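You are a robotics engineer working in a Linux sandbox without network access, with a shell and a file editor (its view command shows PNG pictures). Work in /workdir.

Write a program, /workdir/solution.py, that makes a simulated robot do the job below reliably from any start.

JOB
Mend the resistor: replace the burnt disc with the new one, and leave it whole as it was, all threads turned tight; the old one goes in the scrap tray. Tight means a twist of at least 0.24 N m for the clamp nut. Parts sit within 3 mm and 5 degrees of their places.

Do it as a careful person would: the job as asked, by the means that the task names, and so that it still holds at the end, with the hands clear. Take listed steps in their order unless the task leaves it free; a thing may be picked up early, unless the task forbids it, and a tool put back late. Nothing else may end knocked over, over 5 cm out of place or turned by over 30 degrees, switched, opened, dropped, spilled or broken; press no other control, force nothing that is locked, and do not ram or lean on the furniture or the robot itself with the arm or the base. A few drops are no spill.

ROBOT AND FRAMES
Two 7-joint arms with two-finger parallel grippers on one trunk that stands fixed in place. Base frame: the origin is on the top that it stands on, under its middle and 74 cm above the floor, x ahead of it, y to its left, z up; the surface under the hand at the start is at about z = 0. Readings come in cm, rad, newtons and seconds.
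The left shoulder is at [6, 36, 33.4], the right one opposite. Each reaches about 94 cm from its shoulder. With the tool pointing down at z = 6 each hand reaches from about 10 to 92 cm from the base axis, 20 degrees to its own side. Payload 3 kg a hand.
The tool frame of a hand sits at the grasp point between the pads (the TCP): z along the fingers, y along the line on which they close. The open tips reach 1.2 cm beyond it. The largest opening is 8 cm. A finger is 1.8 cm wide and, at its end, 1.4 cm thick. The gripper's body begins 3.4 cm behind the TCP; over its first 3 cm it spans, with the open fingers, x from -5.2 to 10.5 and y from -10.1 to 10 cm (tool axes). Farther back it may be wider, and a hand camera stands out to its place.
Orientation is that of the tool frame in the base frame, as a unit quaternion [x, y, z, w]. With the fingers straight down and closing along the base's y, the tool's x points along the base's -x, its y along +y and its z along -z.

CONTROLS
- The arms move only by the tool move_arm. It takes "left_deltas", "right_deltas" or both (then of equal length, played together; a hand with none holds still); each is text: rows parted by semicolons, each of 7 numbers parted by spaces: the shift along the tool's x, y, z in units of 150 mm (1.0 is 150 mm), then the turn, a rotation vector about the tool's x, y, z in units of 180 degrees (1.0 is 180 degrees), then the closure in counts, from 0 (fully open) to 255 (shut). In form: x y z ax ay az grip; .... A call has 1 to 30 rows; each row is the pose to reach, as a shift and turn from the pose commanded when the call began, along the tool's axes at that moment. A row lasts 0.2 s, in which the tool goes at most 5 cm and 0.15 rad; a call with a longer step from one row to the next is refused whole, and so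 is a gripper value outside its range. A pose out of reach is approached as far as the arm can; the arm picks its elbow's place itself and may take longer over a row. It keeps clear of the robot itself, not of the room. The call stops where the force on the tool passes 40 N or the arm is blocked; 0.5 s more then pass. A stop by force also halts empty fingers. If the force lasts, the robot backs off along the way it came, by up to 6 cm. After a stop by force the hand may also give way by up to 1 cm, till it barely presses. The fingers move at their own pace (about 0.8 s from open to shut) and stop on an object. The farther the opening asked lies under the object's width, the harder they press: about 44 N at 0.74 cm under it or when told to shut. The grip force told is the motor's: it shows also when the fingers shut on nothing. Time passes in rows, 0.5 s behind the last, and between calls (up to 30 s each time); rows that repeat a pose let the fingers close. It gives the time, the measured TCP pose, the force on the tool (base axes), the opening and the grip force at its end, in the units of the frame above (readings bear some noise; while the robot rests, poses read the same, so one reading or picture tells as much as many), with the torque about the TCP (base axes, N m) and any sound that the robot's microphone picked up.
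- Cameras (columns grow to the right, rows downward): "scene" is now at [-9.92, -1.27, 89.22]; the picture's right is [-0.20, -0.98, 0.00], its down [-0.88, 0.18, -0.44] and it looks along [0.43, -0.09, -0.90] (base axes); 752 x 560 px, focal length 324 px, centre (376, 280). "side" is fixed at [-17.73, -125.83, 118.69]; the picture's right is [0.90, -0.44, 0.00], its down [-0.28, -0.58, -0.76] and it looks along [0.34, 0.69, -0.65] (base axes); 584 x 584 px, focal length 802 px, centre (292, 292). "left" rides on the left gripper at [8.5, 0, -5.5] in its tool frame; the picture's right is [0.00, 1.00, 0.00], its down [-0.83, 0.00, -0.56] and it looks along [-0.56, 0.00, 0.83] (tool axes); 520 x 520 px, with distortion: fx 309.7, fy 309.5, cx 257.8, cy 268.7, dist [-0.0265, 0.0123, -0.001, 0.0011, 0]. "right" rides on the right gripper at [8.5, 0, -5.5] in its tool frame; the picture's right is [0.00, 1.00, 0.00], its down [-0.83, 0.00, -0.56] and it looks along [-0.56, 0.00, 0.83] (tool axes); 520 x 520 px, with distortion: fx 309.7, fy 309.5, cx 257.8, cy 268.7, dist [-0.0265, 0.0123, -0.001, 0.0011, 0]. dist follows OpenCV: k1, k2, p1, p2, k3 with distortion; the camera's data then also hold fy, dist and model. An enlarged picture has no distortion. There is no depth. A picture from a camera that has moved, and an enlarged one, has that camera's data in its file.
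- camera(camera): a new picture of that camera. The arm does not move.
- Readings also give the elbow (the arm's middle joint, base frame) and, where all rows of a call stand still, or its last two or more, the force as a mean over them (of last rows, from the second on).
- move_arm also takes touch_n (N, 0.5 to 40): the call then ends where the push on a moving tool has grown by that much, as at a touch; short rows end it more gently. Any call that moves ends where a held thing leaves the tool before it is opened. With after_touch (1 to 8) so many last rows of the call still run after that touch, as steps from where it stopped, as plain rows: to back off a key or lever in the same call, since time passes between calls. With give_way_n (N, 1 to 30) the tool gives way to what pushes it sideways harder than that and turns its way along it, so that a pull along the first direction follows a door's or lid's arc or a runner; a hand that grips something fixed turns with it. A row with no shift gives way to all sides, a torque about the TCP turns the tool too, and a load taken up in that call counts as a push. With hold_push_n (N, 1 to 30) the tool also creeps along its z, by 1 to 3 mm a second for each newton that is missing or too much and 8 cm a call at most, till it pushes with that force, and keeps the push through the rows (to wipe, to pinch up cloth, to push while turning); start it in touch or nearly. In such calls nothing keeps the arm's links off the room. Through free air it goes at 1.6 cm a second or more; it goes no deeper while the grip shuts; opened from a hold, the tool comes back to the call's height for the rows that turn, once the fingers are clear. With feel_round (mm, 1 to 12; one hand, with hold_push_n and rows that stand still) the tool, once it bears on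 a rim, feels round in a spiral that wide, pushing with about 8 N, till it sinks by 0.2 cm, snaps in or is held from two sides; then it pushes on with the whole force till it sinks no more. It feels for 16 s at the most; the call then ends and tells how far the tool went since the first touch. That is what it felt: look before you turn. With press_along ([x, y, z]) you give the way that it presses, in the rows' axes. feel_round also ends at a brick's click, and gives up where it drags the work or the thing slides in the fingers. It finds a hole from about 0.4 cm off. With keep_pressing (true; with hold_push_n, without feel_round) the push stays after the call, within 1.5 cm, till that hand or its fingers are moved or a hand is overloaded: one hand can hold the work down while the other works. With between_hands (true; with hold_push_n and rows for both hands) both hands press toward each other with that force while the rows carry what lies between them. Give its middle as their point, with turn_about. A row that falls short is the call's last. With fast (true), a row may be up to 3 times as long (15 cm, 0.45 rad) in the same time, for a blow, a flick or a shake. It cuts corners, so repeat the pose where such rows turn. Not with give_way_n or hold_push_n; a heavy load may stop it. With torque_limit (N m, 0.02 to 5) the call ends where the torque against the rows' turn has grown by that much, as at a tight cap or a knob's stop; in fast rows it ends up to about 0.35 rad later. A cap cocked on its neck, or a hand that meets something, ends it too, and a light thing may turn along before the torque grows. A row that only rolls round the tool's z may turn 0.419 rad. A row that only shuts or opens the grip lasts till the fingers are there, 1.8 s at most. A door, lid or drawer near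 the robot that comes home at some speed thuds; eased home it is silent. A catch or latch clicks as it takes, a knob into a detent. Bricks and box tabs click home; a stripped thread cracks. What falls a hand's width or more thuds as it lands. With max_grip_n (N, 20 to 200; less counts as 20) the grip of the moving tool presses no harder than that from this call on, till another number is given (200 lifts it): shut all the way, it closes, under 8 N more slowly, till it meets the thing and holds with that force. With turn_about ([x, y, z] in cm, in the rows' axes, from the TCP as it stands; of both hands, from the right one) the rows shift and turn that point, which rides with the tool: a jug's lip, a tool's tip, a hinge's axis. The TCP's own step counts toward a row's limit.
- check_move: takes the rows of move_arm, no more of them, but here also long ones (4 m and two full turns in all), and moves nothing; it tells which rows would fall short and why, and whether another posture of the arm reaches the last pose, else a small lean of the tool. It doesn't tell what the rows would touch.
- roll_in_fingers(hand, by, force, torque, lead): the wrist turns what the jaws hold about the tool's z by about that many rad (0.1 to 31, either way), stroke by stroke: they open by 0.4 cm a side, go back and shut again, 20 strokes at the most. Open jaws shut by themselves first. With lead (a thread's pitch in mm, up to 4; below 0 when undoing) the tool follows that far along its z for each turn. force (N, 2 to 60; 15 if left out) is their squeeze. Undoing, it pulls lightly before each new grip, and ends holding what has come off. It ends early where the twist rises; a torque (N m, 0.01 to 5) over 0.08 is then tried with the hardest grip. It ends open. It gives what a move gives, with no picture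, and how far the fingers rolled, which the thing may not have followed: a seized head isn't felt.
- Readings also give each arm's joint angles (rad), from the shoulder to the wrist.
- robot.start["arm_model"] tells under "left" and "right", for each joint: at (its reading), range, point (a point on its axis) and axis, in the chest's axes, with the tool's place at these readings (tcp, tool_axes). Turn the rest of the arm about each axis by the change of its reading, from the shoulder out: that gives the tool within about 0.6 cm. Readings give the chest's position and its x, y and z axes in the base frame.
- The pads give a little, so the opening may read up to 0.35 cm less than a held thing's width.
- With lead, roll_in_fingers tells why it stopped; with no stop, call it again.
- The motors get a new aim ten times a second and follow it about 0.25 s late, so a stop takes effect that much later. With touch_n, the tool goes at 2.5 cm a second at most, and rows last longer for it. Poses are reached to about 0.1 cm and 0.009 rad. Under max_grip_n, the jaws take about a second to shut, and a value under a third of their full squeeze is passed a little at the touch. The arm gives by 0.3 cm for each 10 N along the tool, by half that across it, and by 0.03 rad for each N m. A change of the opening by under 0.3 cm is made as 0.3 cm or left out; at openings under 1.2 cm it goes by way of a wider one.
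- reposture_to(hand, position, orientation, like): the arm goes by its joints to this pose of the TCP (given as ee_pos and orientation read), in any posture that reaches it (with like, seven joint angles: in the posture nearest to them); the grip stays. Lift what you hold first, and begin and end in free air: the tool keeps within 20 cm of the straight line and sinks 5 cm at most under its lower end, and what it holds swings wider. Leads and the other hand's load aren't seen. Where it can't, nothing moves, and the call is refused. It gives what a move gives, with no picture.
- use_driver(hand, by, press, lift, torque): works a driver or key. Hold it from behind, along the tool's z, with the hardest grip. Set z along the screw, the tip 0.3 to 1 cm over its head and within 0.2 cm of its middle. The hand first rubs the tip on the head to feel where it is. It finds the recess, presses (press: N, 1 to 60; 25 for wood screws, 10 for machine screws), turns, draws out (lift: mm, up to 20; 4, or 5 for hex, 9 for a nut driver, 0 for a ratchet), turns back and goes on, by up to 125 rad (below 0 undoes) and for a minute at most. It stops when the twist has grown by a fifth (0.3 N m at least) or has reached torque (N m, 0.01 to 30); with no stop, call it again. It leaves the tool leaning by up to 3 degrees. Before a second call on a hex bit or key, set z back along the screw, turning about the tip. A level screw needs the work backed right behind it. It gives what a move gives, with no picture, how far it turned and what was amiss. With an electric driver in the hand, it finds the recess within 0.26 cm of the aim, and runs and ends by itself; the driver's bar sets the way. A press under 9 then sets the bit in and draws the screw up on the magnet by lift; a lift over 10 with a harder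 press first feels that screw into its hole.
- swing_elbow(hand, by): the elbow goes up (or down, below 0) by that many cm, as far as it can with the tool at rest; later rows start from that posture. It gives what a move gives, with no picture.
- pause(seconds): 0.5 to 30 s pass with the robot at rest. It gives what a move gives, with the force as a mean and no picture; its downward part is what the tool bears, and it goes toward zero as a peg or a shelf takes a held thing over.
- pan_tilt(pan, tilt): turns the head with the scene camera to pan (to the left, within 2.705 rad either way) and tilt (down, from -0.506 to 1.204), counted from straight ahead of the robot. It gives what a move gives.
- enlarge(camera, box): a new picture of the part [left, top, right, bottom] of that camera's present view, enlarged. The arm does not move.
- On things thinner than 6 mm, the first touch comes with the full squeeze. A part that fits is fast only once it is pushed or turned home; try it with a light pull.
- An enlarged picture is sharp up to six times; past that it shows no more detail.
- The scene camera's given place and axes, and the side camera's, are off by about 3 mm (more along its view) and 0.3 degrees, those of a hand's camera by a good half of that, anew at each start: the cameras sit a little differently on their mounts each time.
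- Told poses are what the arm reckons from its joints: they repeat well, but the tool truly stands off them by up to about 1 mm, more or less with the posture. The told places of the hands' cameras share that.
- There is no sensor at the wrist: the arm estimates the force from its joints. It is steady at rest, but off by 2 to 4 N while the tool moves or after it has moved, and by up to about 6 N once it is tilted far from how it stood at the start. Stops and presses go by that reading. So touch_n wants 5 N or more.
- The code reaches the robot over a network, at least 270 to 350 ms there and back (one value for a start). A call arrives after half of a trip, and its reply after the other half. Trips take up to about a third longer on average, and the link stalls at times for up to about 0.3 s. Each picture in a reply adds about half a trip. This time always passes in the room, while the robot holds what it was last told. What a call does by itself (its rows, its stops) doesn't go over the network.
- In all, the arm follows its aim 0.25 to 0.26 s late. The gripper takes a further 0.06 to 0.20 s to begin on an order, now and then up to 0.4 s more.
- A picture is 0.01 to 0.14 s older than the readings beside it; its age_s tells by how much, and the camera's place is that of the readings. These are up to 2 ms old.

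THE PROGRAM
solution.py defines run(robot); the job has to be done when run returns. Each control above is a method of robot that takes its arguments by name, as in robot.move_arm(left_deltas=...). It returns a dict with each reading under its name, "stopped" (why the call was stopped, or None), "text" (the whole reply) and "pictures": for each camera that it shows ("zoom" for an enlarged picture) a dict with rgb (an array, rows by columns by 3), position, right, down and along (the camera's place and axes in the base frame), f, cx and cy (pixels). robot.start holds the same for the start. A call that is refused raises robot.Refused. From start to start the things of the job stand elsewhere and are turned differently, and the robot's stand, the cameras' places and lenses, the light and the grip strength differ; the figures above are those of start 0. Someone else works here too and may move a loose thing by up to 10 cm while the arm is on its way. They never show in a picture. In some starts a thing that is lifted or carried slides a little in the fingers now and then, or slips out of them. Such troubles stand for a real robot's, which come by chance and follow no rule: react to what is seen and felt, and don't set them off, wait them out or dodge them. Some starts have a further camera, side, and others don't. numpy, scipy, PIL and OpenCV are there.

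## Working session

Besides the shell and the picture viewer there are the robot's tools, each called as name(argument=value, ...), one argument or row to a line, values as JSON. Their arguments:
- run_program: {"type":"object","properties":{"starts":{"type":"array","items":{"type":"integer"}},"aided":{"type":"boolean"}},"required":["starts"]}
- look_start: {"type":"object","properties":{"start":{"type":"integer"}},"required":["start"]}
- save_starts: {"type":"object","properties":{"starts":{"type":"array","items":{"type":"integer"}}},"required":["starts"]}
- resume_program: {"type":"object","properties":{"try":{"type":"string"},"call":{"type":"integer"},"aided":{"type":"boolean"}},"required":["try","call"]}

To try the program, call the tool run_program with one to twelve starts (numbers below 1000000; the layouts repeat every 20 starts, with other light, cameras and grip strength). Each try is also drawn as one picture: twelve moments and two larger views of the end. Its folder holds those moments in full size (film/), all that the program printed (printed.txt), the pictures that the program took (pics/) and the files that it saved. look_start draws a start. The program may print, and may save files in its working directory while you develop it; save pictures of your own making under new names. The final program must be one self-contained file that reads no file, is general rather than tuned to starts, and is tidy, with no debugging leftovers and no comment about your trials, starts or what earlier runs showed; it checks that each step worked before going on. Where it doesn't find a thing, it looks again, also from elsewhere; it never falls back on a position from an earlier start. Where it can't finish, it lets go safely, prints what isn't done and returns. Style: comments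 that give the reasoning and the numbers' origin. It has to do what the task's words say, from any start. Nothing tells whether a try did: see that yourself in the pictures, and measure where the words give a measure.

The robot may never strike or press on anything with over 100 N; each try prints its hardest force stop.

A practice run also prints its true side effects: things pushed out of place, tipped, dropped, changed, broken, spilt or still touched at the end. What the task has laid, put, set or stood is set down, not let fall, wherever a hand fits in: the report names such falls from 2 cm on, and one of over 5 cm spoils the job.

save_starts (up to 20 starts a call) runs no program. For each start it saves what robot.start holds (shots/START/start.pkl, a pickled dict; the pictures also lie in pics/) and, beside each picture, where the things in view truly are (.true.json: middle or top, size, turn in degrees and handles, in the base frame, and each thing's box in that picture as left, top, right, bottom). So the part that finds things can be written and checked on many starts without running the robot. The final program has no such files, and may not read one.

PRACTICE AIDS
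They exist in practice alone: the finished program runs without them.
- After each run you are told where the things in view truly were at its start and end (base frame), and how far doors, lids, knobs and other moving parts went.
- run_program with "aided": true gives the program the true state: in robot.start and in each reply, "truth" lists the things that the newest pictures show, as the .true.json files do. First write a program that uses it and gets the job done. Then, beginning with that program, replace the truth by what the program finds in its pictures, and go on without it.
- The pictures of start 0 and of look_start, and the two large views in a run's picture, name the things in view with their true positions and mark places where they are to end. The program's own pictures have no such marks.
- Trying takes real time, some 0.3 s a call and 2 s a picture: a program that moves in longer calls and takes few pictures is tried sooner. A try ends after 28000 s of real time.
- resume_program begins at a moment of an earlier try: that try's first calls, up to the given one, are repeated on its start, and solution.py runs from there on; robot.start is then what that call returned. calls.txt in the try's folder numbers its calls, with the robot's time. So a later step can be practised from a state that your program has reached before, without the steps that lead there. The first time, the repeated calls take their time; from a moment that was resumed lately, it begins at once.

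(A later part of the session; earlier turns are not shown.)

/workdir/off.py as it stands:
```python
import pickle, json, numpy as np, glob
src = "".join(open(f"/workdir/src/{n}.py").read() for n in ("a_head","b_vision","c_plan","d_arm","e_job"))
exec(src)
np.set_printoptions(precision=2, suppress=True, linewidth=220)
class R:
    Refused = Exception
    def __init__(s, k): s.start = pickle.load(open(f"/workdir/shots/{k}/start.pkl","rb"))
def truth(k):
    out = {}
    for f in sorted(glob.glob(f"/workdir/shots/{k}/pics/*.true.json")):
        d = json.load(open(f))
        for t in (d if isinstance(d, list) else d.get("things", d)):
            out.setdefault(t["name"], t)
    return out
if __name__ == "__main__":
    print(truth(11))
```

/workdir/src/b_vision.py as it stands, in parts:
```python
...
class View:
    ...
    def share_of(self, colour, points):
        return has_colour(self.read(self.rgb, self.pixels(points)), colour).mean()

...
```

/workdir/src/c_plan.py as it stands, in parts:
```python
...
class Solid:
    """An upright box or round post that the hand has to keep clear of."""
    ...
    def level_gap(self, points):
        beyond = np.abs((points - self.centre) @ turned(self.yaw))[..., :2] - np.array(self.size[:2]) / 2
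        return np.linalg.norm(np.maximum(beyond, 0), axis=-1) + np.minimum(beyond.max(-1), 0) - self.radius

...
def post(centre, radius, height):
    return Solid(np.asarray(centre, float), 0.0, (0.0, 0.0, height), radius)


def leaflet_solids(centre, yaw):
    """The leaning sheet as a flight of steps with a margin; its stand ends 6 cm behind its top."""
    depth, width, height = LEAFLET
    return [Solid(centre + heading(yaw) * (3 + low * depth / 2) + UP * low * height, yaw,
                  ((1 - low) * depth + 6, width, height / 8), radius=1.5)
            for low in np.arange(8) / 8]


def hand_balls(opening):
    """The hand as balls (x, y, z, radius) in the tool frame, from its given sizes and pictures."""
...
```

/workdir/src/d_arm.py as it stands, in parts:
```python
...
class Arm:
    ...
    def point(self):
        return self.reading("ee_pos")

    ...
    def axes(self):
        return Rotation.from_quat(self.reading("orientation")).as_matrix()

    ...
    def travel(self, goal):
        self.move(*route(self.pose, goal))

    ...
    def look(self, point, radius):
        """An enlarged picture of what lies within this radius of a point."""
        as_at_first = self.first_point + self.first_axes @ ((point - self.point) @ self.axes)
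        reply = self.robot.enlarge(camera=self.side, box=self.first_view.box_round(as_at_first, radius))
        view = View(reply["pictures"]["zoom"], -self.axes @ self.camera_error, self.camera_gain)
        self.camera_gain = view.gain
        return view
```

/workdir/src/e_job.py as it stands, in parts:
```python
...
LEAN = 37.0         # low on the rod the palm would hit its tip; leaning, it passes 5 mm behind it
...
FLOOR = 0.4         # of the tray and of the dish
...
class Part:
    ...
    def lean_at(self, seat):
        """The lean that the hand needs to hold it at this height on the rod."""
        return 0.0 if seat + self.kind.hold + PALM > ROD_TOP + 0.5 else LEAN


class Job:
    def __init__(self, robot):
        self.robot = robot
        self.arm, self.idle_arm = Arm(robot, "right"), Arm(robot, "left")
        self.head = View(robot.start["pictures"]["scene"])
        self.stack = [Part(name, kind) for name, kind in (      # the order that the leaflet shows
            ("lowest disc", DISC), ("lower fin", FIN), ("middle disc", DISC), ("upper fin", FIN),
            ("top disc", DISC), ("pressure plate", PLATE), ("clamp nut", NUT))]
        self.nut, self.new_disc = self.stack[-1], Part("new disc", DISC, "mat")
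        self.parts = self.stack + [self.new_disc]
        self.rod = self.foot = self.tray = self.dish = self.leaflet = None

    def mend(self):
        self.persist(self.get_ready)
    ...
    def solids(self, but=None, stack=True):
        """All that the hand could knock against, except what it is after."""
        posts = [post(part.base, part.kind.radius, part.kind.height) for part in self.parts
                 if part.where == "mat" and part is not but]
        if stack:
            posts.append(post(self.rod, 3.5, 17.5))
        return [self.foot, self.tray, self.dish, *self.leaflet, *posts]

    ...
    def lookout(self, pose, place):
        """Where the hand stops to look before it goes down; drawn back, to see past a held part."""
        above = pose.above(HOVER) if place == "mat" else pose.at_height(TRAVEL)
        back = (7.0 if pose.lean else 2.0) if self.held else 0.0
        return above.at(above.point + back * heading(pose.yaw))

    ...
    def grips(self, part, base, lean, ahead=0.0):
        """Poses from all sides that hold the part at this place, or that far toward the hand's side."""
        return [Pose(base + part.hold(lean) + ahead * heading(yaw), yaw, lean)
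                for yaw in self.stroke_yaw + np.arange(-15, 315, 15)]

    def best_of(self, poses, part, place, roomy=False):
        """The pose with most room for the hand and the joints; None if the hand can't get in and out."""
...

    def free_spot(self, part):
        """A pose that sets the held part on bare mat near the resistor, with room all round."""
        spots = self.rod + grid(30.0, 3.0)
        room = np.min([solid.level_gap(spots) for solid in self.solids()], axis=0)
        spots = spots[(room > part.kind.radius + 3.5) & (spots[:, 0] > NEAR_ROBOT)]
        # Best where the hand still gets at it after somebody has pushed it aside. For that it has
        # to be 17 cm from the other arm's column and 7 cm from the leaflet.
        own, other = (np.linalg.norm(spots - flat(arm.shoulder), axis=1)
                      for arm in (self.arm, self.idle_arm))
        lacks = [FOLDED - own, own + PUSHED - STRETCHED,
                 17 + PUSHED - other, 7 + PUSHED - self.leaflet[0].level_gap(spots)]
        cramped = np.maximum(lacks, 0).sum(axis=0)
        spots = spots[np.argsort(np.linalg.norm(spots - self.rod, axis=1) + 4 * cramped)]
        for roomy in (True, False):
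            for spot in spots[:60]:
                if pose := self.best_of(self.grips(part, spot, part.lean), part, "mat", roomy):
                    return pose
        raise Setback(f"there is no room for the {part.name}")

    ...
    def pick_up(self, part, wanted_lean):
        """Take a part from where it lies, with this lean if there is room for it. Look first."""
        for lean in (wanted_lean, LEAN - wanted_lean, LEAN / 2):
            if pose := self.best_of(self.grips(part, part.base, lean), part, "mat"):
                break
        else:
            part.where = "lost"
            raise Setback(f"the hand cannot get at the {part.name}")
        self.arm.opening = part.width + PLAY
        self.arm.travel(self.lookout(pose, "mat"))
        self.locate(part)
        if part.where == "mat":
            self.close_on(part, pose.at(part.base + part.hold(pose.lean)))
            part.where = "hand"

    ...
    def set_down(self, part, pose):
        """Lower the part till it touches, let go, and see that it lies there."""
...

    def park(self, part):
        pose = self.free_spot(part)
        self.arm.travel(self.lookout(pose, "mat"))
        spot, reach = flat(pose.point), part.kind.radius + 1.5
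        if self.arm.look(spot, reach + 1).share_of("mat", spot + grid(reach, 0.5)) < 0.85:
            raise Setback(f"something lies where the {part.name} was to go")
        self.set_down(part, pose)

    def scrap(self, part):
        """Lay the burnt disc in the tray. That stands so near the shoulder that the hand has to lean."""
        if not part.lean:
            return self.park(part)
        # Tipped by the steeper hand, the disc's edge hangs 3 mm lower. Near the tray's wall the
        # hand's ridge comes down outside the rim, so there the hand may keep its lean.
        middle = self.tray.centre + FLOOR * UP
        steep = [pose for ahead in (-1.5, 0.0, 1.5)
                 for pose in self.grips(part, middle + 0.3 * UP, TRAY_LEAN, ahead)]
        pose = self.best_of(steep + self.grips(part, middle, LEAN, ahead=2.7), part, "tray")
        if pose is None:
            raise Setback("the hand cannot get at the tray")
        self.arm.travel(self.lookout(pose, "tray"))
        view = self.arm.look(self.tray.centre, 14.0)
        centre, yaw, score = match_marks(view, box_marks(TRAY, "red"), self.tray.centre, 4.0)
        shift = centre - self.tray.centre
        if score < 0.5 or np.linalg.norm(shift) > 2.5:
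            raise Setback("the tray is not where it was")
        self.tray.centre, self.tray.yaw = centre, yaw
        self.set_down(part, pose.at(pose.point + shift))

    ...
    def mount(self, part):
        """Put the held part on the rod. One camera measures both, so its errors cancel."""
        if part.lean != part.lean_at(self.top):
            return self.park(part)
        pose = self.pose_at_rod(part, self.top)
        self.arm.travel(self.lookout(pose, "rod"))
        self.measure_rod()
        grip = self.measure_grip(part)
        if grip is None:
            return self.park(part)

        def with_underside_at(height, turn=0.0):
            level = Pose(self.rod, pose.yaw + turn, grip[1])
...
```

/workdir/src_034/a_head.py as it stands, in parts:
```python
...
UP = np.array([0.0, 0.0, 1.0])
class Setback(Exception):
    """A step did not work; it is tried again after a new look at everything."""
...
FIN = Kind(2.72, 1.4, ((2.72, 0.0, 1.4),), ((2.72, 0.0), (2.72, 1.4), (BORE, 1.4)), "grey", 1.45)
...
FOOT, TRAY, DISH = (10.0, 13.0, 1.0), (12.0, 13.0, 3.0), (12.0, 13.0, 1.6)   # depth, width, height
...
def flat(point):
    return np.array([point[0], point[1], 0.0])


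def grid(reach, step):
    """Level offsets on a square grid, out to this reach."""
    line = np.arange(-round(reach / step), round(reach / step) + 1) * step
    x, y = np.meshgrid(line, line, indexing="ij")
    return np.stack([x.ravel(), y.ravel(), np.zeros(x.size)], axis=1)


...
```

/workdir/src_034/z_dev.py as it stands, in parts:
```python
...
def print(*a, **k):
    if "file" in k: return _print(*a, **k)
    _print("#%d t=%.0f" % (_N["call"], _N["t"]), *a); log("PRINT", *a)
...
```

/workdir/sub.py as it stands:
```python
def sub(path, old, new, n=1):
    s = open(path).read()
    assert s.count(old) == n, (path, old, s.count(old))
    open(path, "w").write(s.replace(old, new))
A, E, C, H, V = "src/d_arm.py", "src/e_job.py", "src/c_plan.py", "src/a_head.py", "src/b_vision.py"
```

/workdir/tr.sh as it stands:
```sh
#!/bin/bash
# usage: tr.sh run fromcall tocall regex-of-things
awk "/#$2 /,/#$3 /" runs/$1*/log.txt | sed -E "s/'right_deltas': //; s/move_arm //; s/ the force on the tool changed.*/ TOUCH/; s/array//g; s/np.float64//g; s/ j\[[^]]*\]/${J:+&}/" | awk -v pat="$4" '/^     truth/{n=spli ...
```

```bash
cd /workdir; W=240 ./tr.sh 036_start33 244 322 "blue disc" | sed -E "s/blue disc \[26.0, 4.5, 6.1\] -90.0 t0;?//" | cut -c1-240 | head -170
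```

```text
  #244 enlarge {'camera': 'right', 'box': [182, 264, 332, 414]} 
        T;  blue disc [35.1, 22.5, 1.1] -89.0 t0
     fits [([26.089, 4.415, -0.007], (0.98)), ([26.089, 4.415, -0.007], (0.98))]
     refine [26.096, 4.467, -0.0] [0.0, 0.0, 1.0] 0.86
   rod [26.096, 4.467, 0.0]
#244 t=360
bring(top disc, rod)
pick_up(top disc, 0.0)
  #245 check_move {'21 rows'} every row is in reach
  #246 364.0 {'9 rows'} p[35.04, 22.52, 9.25] F[-0.6, -0.1, 0.4] Tz -0.05 w5.79  
locate(top disc)
  #247 enlarge {'camera': 'right', 'box': [169, 169, 350, 350]} 
     fits [([35.099, 22.503, 0.086], (0.99)), ([35.099, 22.503, 0.086], (0.99))]
   -> mat [35.1 22.5  0. ]
close_on(top disc, Pose(point=([35.1 , 22.5 ,  2.15]), yaw=(152.59122042349784), lean=0.0))
  #248 365.8 {'1 rows'} p[35.07, 22.5, 9.1] F[-1.0, 0.4, 0.6] Tz -0.07 w5.79  
  #249 369.5 {'2 rows', 'touch_n': 6.0} p[35.16, 22.37, 2.21] F[0.5, -0.6, 1.9] Tz -0.13 w5.79  
        T;  blue disc [34.1, 15.1, 1.1] -87.0 t0
  #250 371.2 {'1 rows'} p[35.15, 22.38, 2.22] F[0.6, -0.5, 1.9] Tz -0.13 w0.0  
PRINT Setback: the fingers did not get round the top disc.
free_the_hand()
  #251 372.8 {'1 rows'} p[35.15, 22.38, 2.22] F[0.5, -0.5, 1.9] Tz -0.14 w6.87  
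survey()
go_home()
  #252 check_move {'11 rows'} every row is in reach
  #253 378.7 {'23 rows'} p[35.85, -46.1, 42.1] F[0.2, 0.9, 0.3] Tz -0.13 w6.87  
  #254 380.1 {'3 rows'} p[36.05, -54.02, 44.09] F[-1.3, -0.6, 0.1] Tz 0.01 w6.87  
  #255 381.3 reposture_to {'hand': 'right', 'position': [36.0, -54.0, 44.0], 'like': [0.291, 0.168, 0.08, 1.752, -0.014, 1.223, 0.375], 'orientation': [0.0, 1.0, 0.0, 6.123233995736766e-17]} p[35.97, -54.01, 44.0] F[-0.7, -0.6, 0.2] Tz -0.1
  #256 enlarge {'camera': 'scene', 'box': [148, 79, 645, 449]} 
    Solid(centre=([26.6,  4.3,  0. ]), yaw=(2.0), size=(10.0, 13.0, 1.0), radius=0.0, hollow=False) Solid(centre=([ 28.7, -25.3,   0. ]), yaw=(91.0), size=(12.0, 13.0, 3.0), radius=0.0, hollow=True) Solid(centre=([35.5, 36.5,  0. ]), yaw=(-
#256 t=381
bring(top disc, rod)
pick_up(top disc, 0.0)
  #257 check_move {'21 rows'} every row is in reach
  #258 388.9 {'22 rows'} p[34.78, 22.6, 9.29] F[-1.0, -0.3, 1.8] Tz -0.05 w5.79  
locate(top disc)
  #259 enlarge {'camera': 'right', 'box': [166, 173, 345, 352]} 
     fits [([33.716, 20.709, 0.0], (0.01)), ([33.141, 20.982, 0.515], (0.01))]
PRINT Setback: the top disc is not where it was.
free_the_hand()
  #260 390.8 {'1 rows'} p[34.87, 22.6, 9.26] F[-1.1, -0.1, 1.4] Tz -0.08 w6.87  
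survey()
go_home()
  #261 check_move {'11 rows'} every row is in reach
  #262 396.5 {'22 rows'} p[36.22, -53.98, 44.2] F[-0.3, -0.2, 0.6] Tz 0.02 w6.87  
  #263 397.6 reposture_to {'hand': 'right', 'position': [36.0, -54.0, 44.0], 'like': [0.291, 0.168, 0.08, 1.752, -0.014, 1.223, 0.375], 'orientation': [0.0, 1.0, 0.0, 6.123233995736766e-17]} p[36.02, -53.97, 43.98] F[0.1, -1.0, 1.2] Tz -0.0
  #264 enlarge {'camera': 'scene', 'box': [148, 79, 645, 449]} 
    Solid(centre=([26.7,  4.3,  0. ]), yaw=(2.0), size=(10.0, 13.0, 1.0), radius=0.0, hollow=False) Solid(centre=([ 28.5, -24. ,   0. ]), yaw=(-90.0), size=(12.0, 13.0, 3.0), radius=0.0, hollow=True) Solid(centre=([35.5, 36.5,  0. ]), yaw=(
#264 t=398
bring(top disc, rod)
search(top disc)
go_home()
  #265 check_move {'11 rows'} every row is in reach
  #266 401.3 {'3 rows'} p[36.02, -53.97, 43.98] F[0.3, -0.5, 1.2] Tz -0.05 w6.87  
  #267 402.3 reposture_to {'hand': 'right', 'position': [36.0, -54.0, 44.0], 'like': [0.291, 0.168, 0.08, 1.752, -0.014, 1.223, 0.375], 'orientation': [0.0, 1.0, 0.0, 6.123233995736766e-17]} p[36.02, -53.97, 43.98] F[0.4, -0.6, 1.2] Tz -0.0
  #268 enlarge {'camera': 'scene', 'box': [229, 195, 393, 317]} 
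     fits [([34.335, 14.906, 0.397], (0.81)), ([34.438, 14.939, 0.19], (0.79))]
   -> mat [34.33 14.91  0.4 ]
pick_up(top disc, 0.0)
  #269 check_move {'21 rows'} every row is in reach
  #270 408.9 {'21 rows'} p[34.31, 15.02, 9.47] F[-1.2, -2.4, 0.8] Tz -0.02 w5.79  
locate(top disc)
  #271 enlarge {'camera': 'right', 'box': [176, 263, 341, 427]} 
     fits [([34.111, 15.073, 0.088], (1.0)), ([34.108, 15.079, 0.055], (0.99))]
   -> mat [34.11 15.07  0.  ]
close_on(top disc, Pose(point=([34.11, 15.07,  1.9 ]), yaw=(107.59122042349784), lean=37.0))
  #272 410.6 {'1 rows'} p[34.08, 15.01, 9.45] F[0.5, -2.9, 0.2] Tz 0.0 w5.79  
  #273 414.5 {'2 rows', 'touch_n': 6.0} p[34.14, 15.07, 1.93] F[-1.5, -1.4, 1.0] Tz 0.15 w5.79  
  #274 416.4 {'1 rows'} p[34.11, 15.07, 1.95] F[-0.9, -1.6, 0.5] Tz 0.12 w4.26  
mount(top disc)
park(top disc)
free_spot(top disc)
  #275 check_move {'21 rows'} every row is in reach
   free_spot -> Pose(point=([35.1 , 16.47,  1.9 ]), yaw=(122.59122042349784), lean=37.0)
  #276 421.2 {'11 rows'} p[31.33, 22.44, 8.89] F[-1.6, -1.7, 2.0] Tz -0.1 w4.26  
        T;  blue disc [31.3, 22.5, 8.0] -73.0 t1
  #277 enlarge {'camera': 'right', 'box': [180, 148, 337, 305]} 
set_down(top disc, Pose(point=([35.1 , 16.47,  1.9 ]), yaw=(122.59122042349784), lean=37.0))
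  #278 423.3 {'3 rows'} p[35.12, 16.45, 5.32] F[-0.3, -1.2, 1.1] Tz -0.18 w4.26  
        T;  blue disc [35.1, 16.5, 4.5] -73.0 t0
  #279 425.2 {'1 rows', 'touch_n': 6.0} p[35.08, 16.51, 2.67] F[-0.7, -3.2, 1.2] Tz 0.07 w4.26  
        T;  blue disc [35.1, 16.5, 1.9] -72.0 t0
  #280 427.4 {'8 rows', 'touch_n': 6.0} p[35.14, 16.5, 1.96] F[-0.2, -2.8, 1.3] Tz -0.06 w4.26 stopped in row 7 (right hand): TOUCH
        T;  blue disc [35.1, 16.5, 1.1] -73.0 t0
  #281 428.8 {'1 rows'} p[35.14, 16.5, 1.95] F[-0.2, -2.5, 0.8] Tz -0.07 w5.85  
  #282 430.1 {'2 rows'} p[35.02, 16.37, 8.94] F[-1.6, -0.9, 1.8] Tz -0.02 w5.85  
locate(top disc)
  #283 enlarge {'camera': 'right', 'box': [172, 265, 342, 434]} 
     fits [([35.14, 16.543, 0.076], (1.0)), ([35.14, 16.543, 0.076], (1.0))]
   -> mat [35.14 16.54  0.  ]
pick_up(top disc, 0.0)
  #284 check_move {'21 rows'} every row is in reach
  #285 434.1 {'9 rows'} p[35.02, 16.58, 8.83] F[0.5, -2.2, 2.3] Tz -0.17 w5.85  
locate(top disc)
  #286 enlarge {'camera': 'right', 'box': [171, 263, 341, 434]} 
     fits [([35.146, 16.524, 0.125], (1.0)), ([35.143, 16.53, 0.092], (0.99))]
   -> mat [35.15 16.52  0.  ]
close_on(top disc, Pose(point=([35.15, 16.52,  1.9 ]), yaw=(122.59122042349784), lean=37.0))
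  #287 435.9 {'1 rows'} p[35.29, 16.59, 8.88] F[-0.4, -2.3, 2.0] Tz -0.08 w5.85  
  #288 439.5 {'2 rows', 'touch_n': 6.0} p[35.07, 16.46, 1.82] F[0.2, -0.7, 2.0] Tz -0.01 w5.85  
  #289 441.5 {'1 rows'} p[35.15, 16.48, 1.83] F[0.4, -1.0, 1.0] Tz -0.07 w4.26  
mount(top disc)
park(top disc)
free_spot(top disc)
  #290 check_move {'21 rows'} every row is in reach
   free_spot -> Pose(point=([35.1 , 16.47,  1.9 ]), yaw=(122.59122042349784), lean=37.0)
  #291 445.5 {'11 rows'} p[31.41, 22.44, 8.93] F[-0.8, -1.7, 1.6] Tz 0.04 w4.26  
        T;  blue disc [31.4, 22.5, 8.2] -73.0 t0
  #292 enlarge {'camera': 'right', 'box': [182, 149, 339, 306]} 
        T;  blue disc [31.4, 22.4, 8.2] -73.0 t0
set_down(top disc, Pose(point=([35.1 , 16.47,  1.9 ]), yaw=(122.59122042349784), lean=37.0))
  #293 447.5 {'3 rows'} p[35.11, 16.44, 5.42] F[-0.9, -1.1, 0.9] Tz -0.05 w4.26  
        T;  blue disc [35.1, 16.5, 4.7] -73.0 t1
  #294 449.4 {'1 rows', 'touch_n': 6.0} p[35.02, 16.44, 2.66] F[-0.9, -0.9, 0.6] Tz -0.07 w4.26  
        T;  blue disc [35.0, 16.5, 1.9] -73.0 t0
  #295 451.6 {'8 rows', 'touch_n': 6.0} p[35.11, 16.48, 1.86] F[-0.9, -2.0, 2.4] Tz -0.07 w4.26 stopped in row 7 (right hand): TOUCH
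        T;  blue disc [35.1, 16.5, 1.1] -73.0 t1
  #296 453.1 {'1 rows'} p[35.11, 16.48, 1.85] F[-1.0, -2.0, 1.8] Tz -0.08 w5.76  
        T;  blue disc [35.1, 16.5, 1.1] -73.0 t0
  #297 454.4 {'2 rows'} p[35.13, 16.38, 8.91] F[-0.1, -1.4, 1.7] Tz -0.1 w5.76  
locate(top disc)
  #298 enlarge {'camera': 'right', 'box': [174, 265, 344, 435]} 
     fits [([35.11, 16.51, 0.125], (1.0)), ([35.106, 16.516, 0.092], (1.0))]
   -> mat [35.11 16.51  0.  ]
pick_up(top disc, 0.0)
  #299 check_move {'21 rows'} every row is in reach
  #300 458.4 {'9 rows'} p[35.06, 16.57, 8.86] F[-1.3, -1.8, 2.4] Tz -0.11 w5.76  
locate(top disc)
  #301 enlarge {'camera': 'right', 'box': [172, 263, 342, 433]} 
     fits [([35.119, 16.541, 0.08], (1.0)), ([35.119, 16.541, 0.08], (1.0))]
   -> mat [35.12 16.54  0.  ]
close_on(top disc, Pose(point=([35.12, 16.54,  1.9 ]), yaw=(122.59122042349784), lean=37.0))
  #302 460.2 {'1 rows'} p[35.07, 16.55, 8.89] F[-0.8, -1.6, 2.4] Tz -0.17 w5.76  
  #303 464.1 {'2 rows', 'touch_n': 6.0} p[35.13, 16.49, 1.92] F[0.9, -1.6, 3.3] Tz -0.31 w5.76  
  #304 466.1 {'1 rows'} p[35.13, 16.5, 1.9] F[0.5, -1.5, 2.9] Tz -0.31 w4.26  
mount(top disc)
park(top disc)
free_spot(top disc)
  #305 check_move {'21 rows'} every row is in reach
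   free_spot -> Pose(point=([35.1 , 16.47,  1.9 ]), yaw=(122.59122042349784), lean=37.0)
  #306 470.4 {'11 rows'} p[31.31, 22.42, 8.85] F[0.6, -0.9, 0.5] Tz -0.17 w4.26  
        T;  blue disc [31.3, 22.5, 8.1] -73.0 t1
  #307 enlarge {'camera': 'right', 'box': [180, 148, 337, 305]} 
        T;  blue disc [31.3, 22.4, 8.0] -73.0 t1
set_down(top disc, Pose(point=([35.1 , 16.47,  1.9 ]), yaw=(122.59122042349784), lean=37.0))
  #308 472.5 {'3 rows'} p[35.13, 16.47, 5.41] F[0.6, -0.5, 0.4] Tz -0.11 w4.26  
        T;  blue disc [35.1, 16.5, 4.6] -73.0 t0
  #309 474.4 {'1 rows', 'touch_n': 6.0} p[35.13, 16.45, 2.7] F[0.5, -0.8, -0.3] Tz -0.04 w4.26  
        T;  blue disc [35.1, 16.5, 1.9] -73.0 t0
  #310 476.6 {'9 rows', 'touch_n': 6.0} p[35.1, 16.51, 1.91] F[0.2, -1.7, 1.8] Tz -0.12 w4.26 stopped in row 7 (right hand): TOUCH
        T;  blue disc [35.1, 16.6, 1.1] -73.0 t0
  #311 477.8 {'1 rows'} p[35.1, 16.5, 1.9] F[0.4, -1.4, 1.5] Tz -0.12 w5.85  
  #312 479.2 {'2 rows'} p[35.11, 16.46, 8.93] F[1.3, -1.3, 0.4] Tz -0.08 w5.85  
locate(top disc)
  #313 enlarge {'camera': 'right', 'box': [173, 264, 343, 434]} 
     fits [([35.087, 16.559, 0.094], (1.0)), ([35.084, 16.564, 0.064], (1.0))]
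   -> mat [35.09 16.56  0.  ]
pick_up(top disc, 0.0)
  #314 check_move {'21 rows'} every row is in reach
  #315 483.1 {'9 rows'} p[35.07, 16.52, 8.83] F[0.3, -1.8, 1.1] Tz -0.13 w5.85  
locate(top disc)
  #316 enlarge {'camera': 'right', 'box': [173, 265, 343, 436]} 
     fits [([35.078, 16.543, 0.076], (1.0)), ([35.078, 16.543, 0.076], (1.0))]
   -> mat [35.08 16.54  0.  ]
close_on(top disc, Pose(point=([35.08, 16.54,  1.9 ]), yaw=(122.59122042349784), lean=37.0))
  #317 484.9 {'1 rows'} p[35.08, 16.6, 8.86] F[0.3, -1.7, 0.4] Tz -0.09 w5.85  
  #318 488.6 {'2 rows', 'touch_n': 6.0} p[35.09, 16.5, 1.93] F[0.0, -0.3, 1.6] Tz -0.11 w5.85  
  #319 490.4 {'1 rows'} p[35.08, 16.49, 1.9] F[0.0, -0.7, 1.3] Tz -0.14 w4.26  
        T;  blue disc [35.1, 16.5, 1.1] -73.0 t0
PRINT Setback: the top disc does not get to the rod.
```

```bash
cd /workdir; cat > ed.py <<'EOF'
from sub import *
sub(E, '''        self.rod = self.foot = self.tray = self.dish = self.leaflet = None
''', '''        self.rod = self.foot = self.tray = self.dish = self.leaflet = None
        self.bad_spots = []      # on the mat, where a part could not be set down or taken as wanted
''')
sub(E, '''    def free_spot(self, part):
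        """A pose that sets the held part on bare mat near the resistor, with room all round."""
        spots = self.rod + grid(30.0, 3.0)
        room = np.min([solid.level_gap(spots) for solid in self.solids()], axis=0)
''', '''    def free_spot(self, part, next_lean):
        """A pose that sets the held part on bare mat, where it can be taken again with that lean."""
        spots = self.rod + grid(30.0, 3.0)
        shunned = self.solids() + [post(spot, 0.0, 0.0) for spot in self.bad_spots]
        room = np.min([solid.level_gap(spots) for solid in shunned], axis=0)
''')
sub(E, '''        # Best where the hand still gets at it after somebody has pushed it aside. For that it has
        # to be 17 cm from the other arm's column and 7 cm from the leaflet.
''', '''        # Best near the resistor, but where the hand still gets at it after somebody has pushed it
        # aside. For that it has to be 17 cm from the other arm's column and 7 cm from the leaflet.
''')
sub(E, '''            for spot in spots[:60]:
                if pose := self.best_of(self.grips(part, spot, part.lean), part, "mat", roomy):
                    return pose
''', '''            for spot in spots[:80]:
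                pose = self.best_of(self.grips(part, spot, part.lean), part, "mat", roomy)
                if pose and (next_lean == part.lean
                             or self.best_of(self.grips(part, spot, next_lean), part, "mat", roomy)):
                    return pose
''')
sub(E, '''            if pose := self.best_of(self.grips(part, part.base, lean), part, "mat"):
                break
        else:
''', '''            if pose := self.best_of(self.grips(part, part.base, lean), part, "mat"):
                break
            self.bad_spots.append(part.base)
        else:
''')
sub(E, '''    def park(self, part):
        pose = self.free_spot(part)
        self.arm.travel(self.lookout(pose, "mat"))
        spot, reach = flat(pose.point), part.kind.radius + 1.5
        if self.arm.look(spot, reach + 1).share_of("mat", spot + grid(reach, 0.5)) < 0.85:
            raise Setback(f"something lies where the {part.name} was to go")
        self.set_down(part, pose)
''', '''    def park(self, part, next_lean=None):
        """Set the held part on the mat; it is to be taken up with the same lean, if none is given."""
        pose = self.free_spot(part, part.lean if next_lean is None else next_lean)
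        spot, reach = flat(pose.point), part.kind.radius + 1.5
        self.bad_spots.append(spot)      # until it has proved good
        self.arm.travel(self.lookout(pose, "mat"))
        if self.arm.look(spot, reach + 1).share_of("mat", spot + grid(reach, 0.5)) < 0.85:
            raise Setback(f"something lies where the {part.name} was to go")
        self.set_down(part, pose)
        self.bad_spots.pop()
''')
sub(E, '''        if not part.lean:
            return self.park(part)
''', '''        if part.lean != LEAN:
            return self.park(part, LEAN)
''')
sub(E, '''        if part.lean != part.lean_at(self.top):
            return self.park(part)
''', '''        if part.lean != part.lean_at(self.top):
            return self.park(part, part.lean_at(self.top))
''')
EOF
python3 ed.py
cat > t_mc3.py <<'EOF'
from off import *
import re, sys, time
rng=np.random.default_rng(1)
for k in range(int(sys.argv[1]),20,2):
    r=R(k); job=Job(r); T=truth(k)
    def place(n):
        t=T[n]; return np.array([*t["centre"][:2],0.]), t["yaw"]+90
    job.rod=np.array([*T["clamp nut"]["centre"][:2],0.]); job.foot=Solid(job.rod,0,FOOT)
    job.tray=Solid(job.rod+[2,-29,0],0,TRAY,hollow=True)
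    nd=np.array([*T["new disc"]["centre"][:2],0.]); job.dish=Solid(nd,T["spares dish"]["yaw"]+90 if "spares dish" in T else 0,DISH,hollow=True)
    job.leaflet=leaflet_solids(*place("leaflet")); job.new_disc.base=nd+FLOOR*UP
    arm=job.arm
    def can_follow(poses):
        p=min(poses,key=lambda q:q.point[2]); balls=hand_balls(6.8); c=p.point+balls[:,:3]@p.axes.T
        return all((np.hypot(c[:,0]-x,c[:,1]-y)-balls[:,3]).min()>rr for x,y,rr in ((0,0,4),(6,36,11),(6,-36,9)))
    arm.can_follow=can_follow
    parked=job.stack[::-1][:4]; out=[]
    for part in parked:
        part.where="hand"; part.lean=LEAN if part.kind is FIN else 0.0
        pose=job.free_spot(part,part.lean); part.where,part.base="mat",flat(pose.point)
    first=[str(p.base[:2].round(0)) for p in parked]
    nd_ok=bool(job.best_of(job.grips(job.new_disc,job.new_disc.base,LEAN),job.new_disc,"mat"))
    job.new_disc.where="rod"
    for part in parked[::-1]:
        need=part.lean; part.where="hand"; part.lean=LEAN-need; job.bad_spots=[part.base+[3,3,0]]; t=time.process_time()
        try: out.append("%s %.0fs"%(job.free_spot(part,need).point[:2].round(0),time.process_time()-t))
        except Setback: out.append("NONE")
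        part.where="rod"
    print(k,job.rod[:2],nd_ok,*first,'|',*out,flush=True)
EOF
(timeout 560 python3 t_mc3.py 0 > tmp/mc0.txt &  timeout 560 python3 t_mc3.py 1 > tmp/mc1.txt; wait); cat tmp/mc0.txt tmp/mc1.txt
```

```text
0 [31.  -5.5] True [19.  4.] [25. 10.] [34. 12.] [19. 16.] | [46. 24.] 1s [31. 16.] 1s [34. 12.] 0s [31. 12.] 2s
2 [26.  -5.5] True [20. 10.] [32. 18.] [38. 24.] [29. 10.] | [47. 18.] 2s [41. 22.] 0s [41. 22.] 0s [17. 10.] 1s
4 [31.  -0.5] True [19.  2.] [22. 12.] [ 40. -12.] [ 19. -10.] | [ 46. -30.] 1s [ 46. -30.] 2s [19. 12.] 0s [22. 12.] 1s
6 [31.   4.5] True [19.  4.] [28. 20.] [19. 14.] [22. -8.] | [25. 28.] 2s [25. 28.] 2s [19. 14.] 1s [28. 20.] 2s
8 [26.   4.5] True [35. -8.] [38. 22.] [35. 34.] [ 41. -26.] | [ 26. -10.] 4s [41. 32.] 4s [35. 34.] 2s [35. 34.] 3s
10 [31.  -0.5] True [19.  2.] [22. 12.] [34. 18.] [ 37. -16.] | [ 46. -30.] 1s [ 46. -30.] 3s [19. 12.] 1s [22. 12.] 2s
12 [31.  -5.5] True [22.  6.] [22. 16.] [46. 24.] [19. -2.] | [19. 24.] 4s [49. 22.] 4s [19. 16.] 1s [19.  4.] 1s
14 [31.  -0.5] True [19.  2.] [22. 12.] [ 40. -12.] [ 19. -10.] | [37. 30.] 1s [37. 30.] 2s [19. 12.] 0s [22. 12.] 1s
16 [31.  -5.5] True [19.  4.] [22. 12.] [40. 12.] [ 37. -20.] | [46. 24.] 2s [43. 24.] 3s [19. 12.] 1s [22. 12.] 2s
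18 [31.  -0.5] True [19.  2.] [22. 12.] [31. 18.] [ 19. -10.] | [37. 30.] 1s [28. 18.] 1s [19. 12.] 1s [22. 12.] 2s
1 [ 31.  -10.5] True [31. 20.] [34.  8.] [ 46. -40.] [40.  2.] | [ 55. -40.] 1s [ 55. -40.] 2s [ 46. -40.] 2s [34.  8.] 1s
3 [31.  -5.5] True [34. 12.] [31. 24.] [40. 24.] [19. -2.] | [ 46. -36.] 2s [40. 22.] 2s [34. 22.] 1s [31. 24.] 1s
5 [31.  -0.5] True [19.  2.] [22. 12.] [ 40. -12.] [31. 14.] | [ 46. -30.] 1s [ 46. -30.] 4s [19. 12.] 0s [22. 12.] 1s
7 [26.  -0.5] True [35. 30.] [35. 20.] [26. 30.] [41. 14.] | [47. 26.] 2s [41. 14.] 1s [35. 18.] 0s [32. 30.] 0s
9 [26.  -0.5] True [38. 26.] [47. 24.] [41. 18.] [53. 30.] | [ 26. -16.] 2s [ 26. -16.] 3s [ 32. -12.] 5s [44. 24.] 1s
11 [31.  -5.5] True [22.  6.] [34. 12.] [34. 22.] [19. -2.] | [43. 22.] 0s [40. 18.] 1s [34. 22.] 1s [19.  4.] 1s
13 [26.   4.5] True [26. 22.] [17. 16.] [35. 22.] [50. 28.] | [ 26. -10.] 4s [38. 20.] 3s [41. 20.] 4s [17. 16.] 3s
15 [31.  -0.5] True [19.  2.] [22. 12.] [28. 18.] [ 37. -16.] | [25. 26.] 3s [ 40. -12.] 1s [19. 12.] 1s [22. 12.] 2s
17 [31.  -5.5] True [22.  6.] [40. 24.] [37. 12.] [19. -2.] | [49. 24.] 1s [49. 24.] 3s [43. 22.] 3s [19.  6.] 1s
19 [21.   4.5] True [33. 22.] [36. -8.] [ 45. -26.] [ 27. -10.] | [39. 34.] 3s [39. 34.] 5s [ 45. -26.] 5s [36. 20.] 7s
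```

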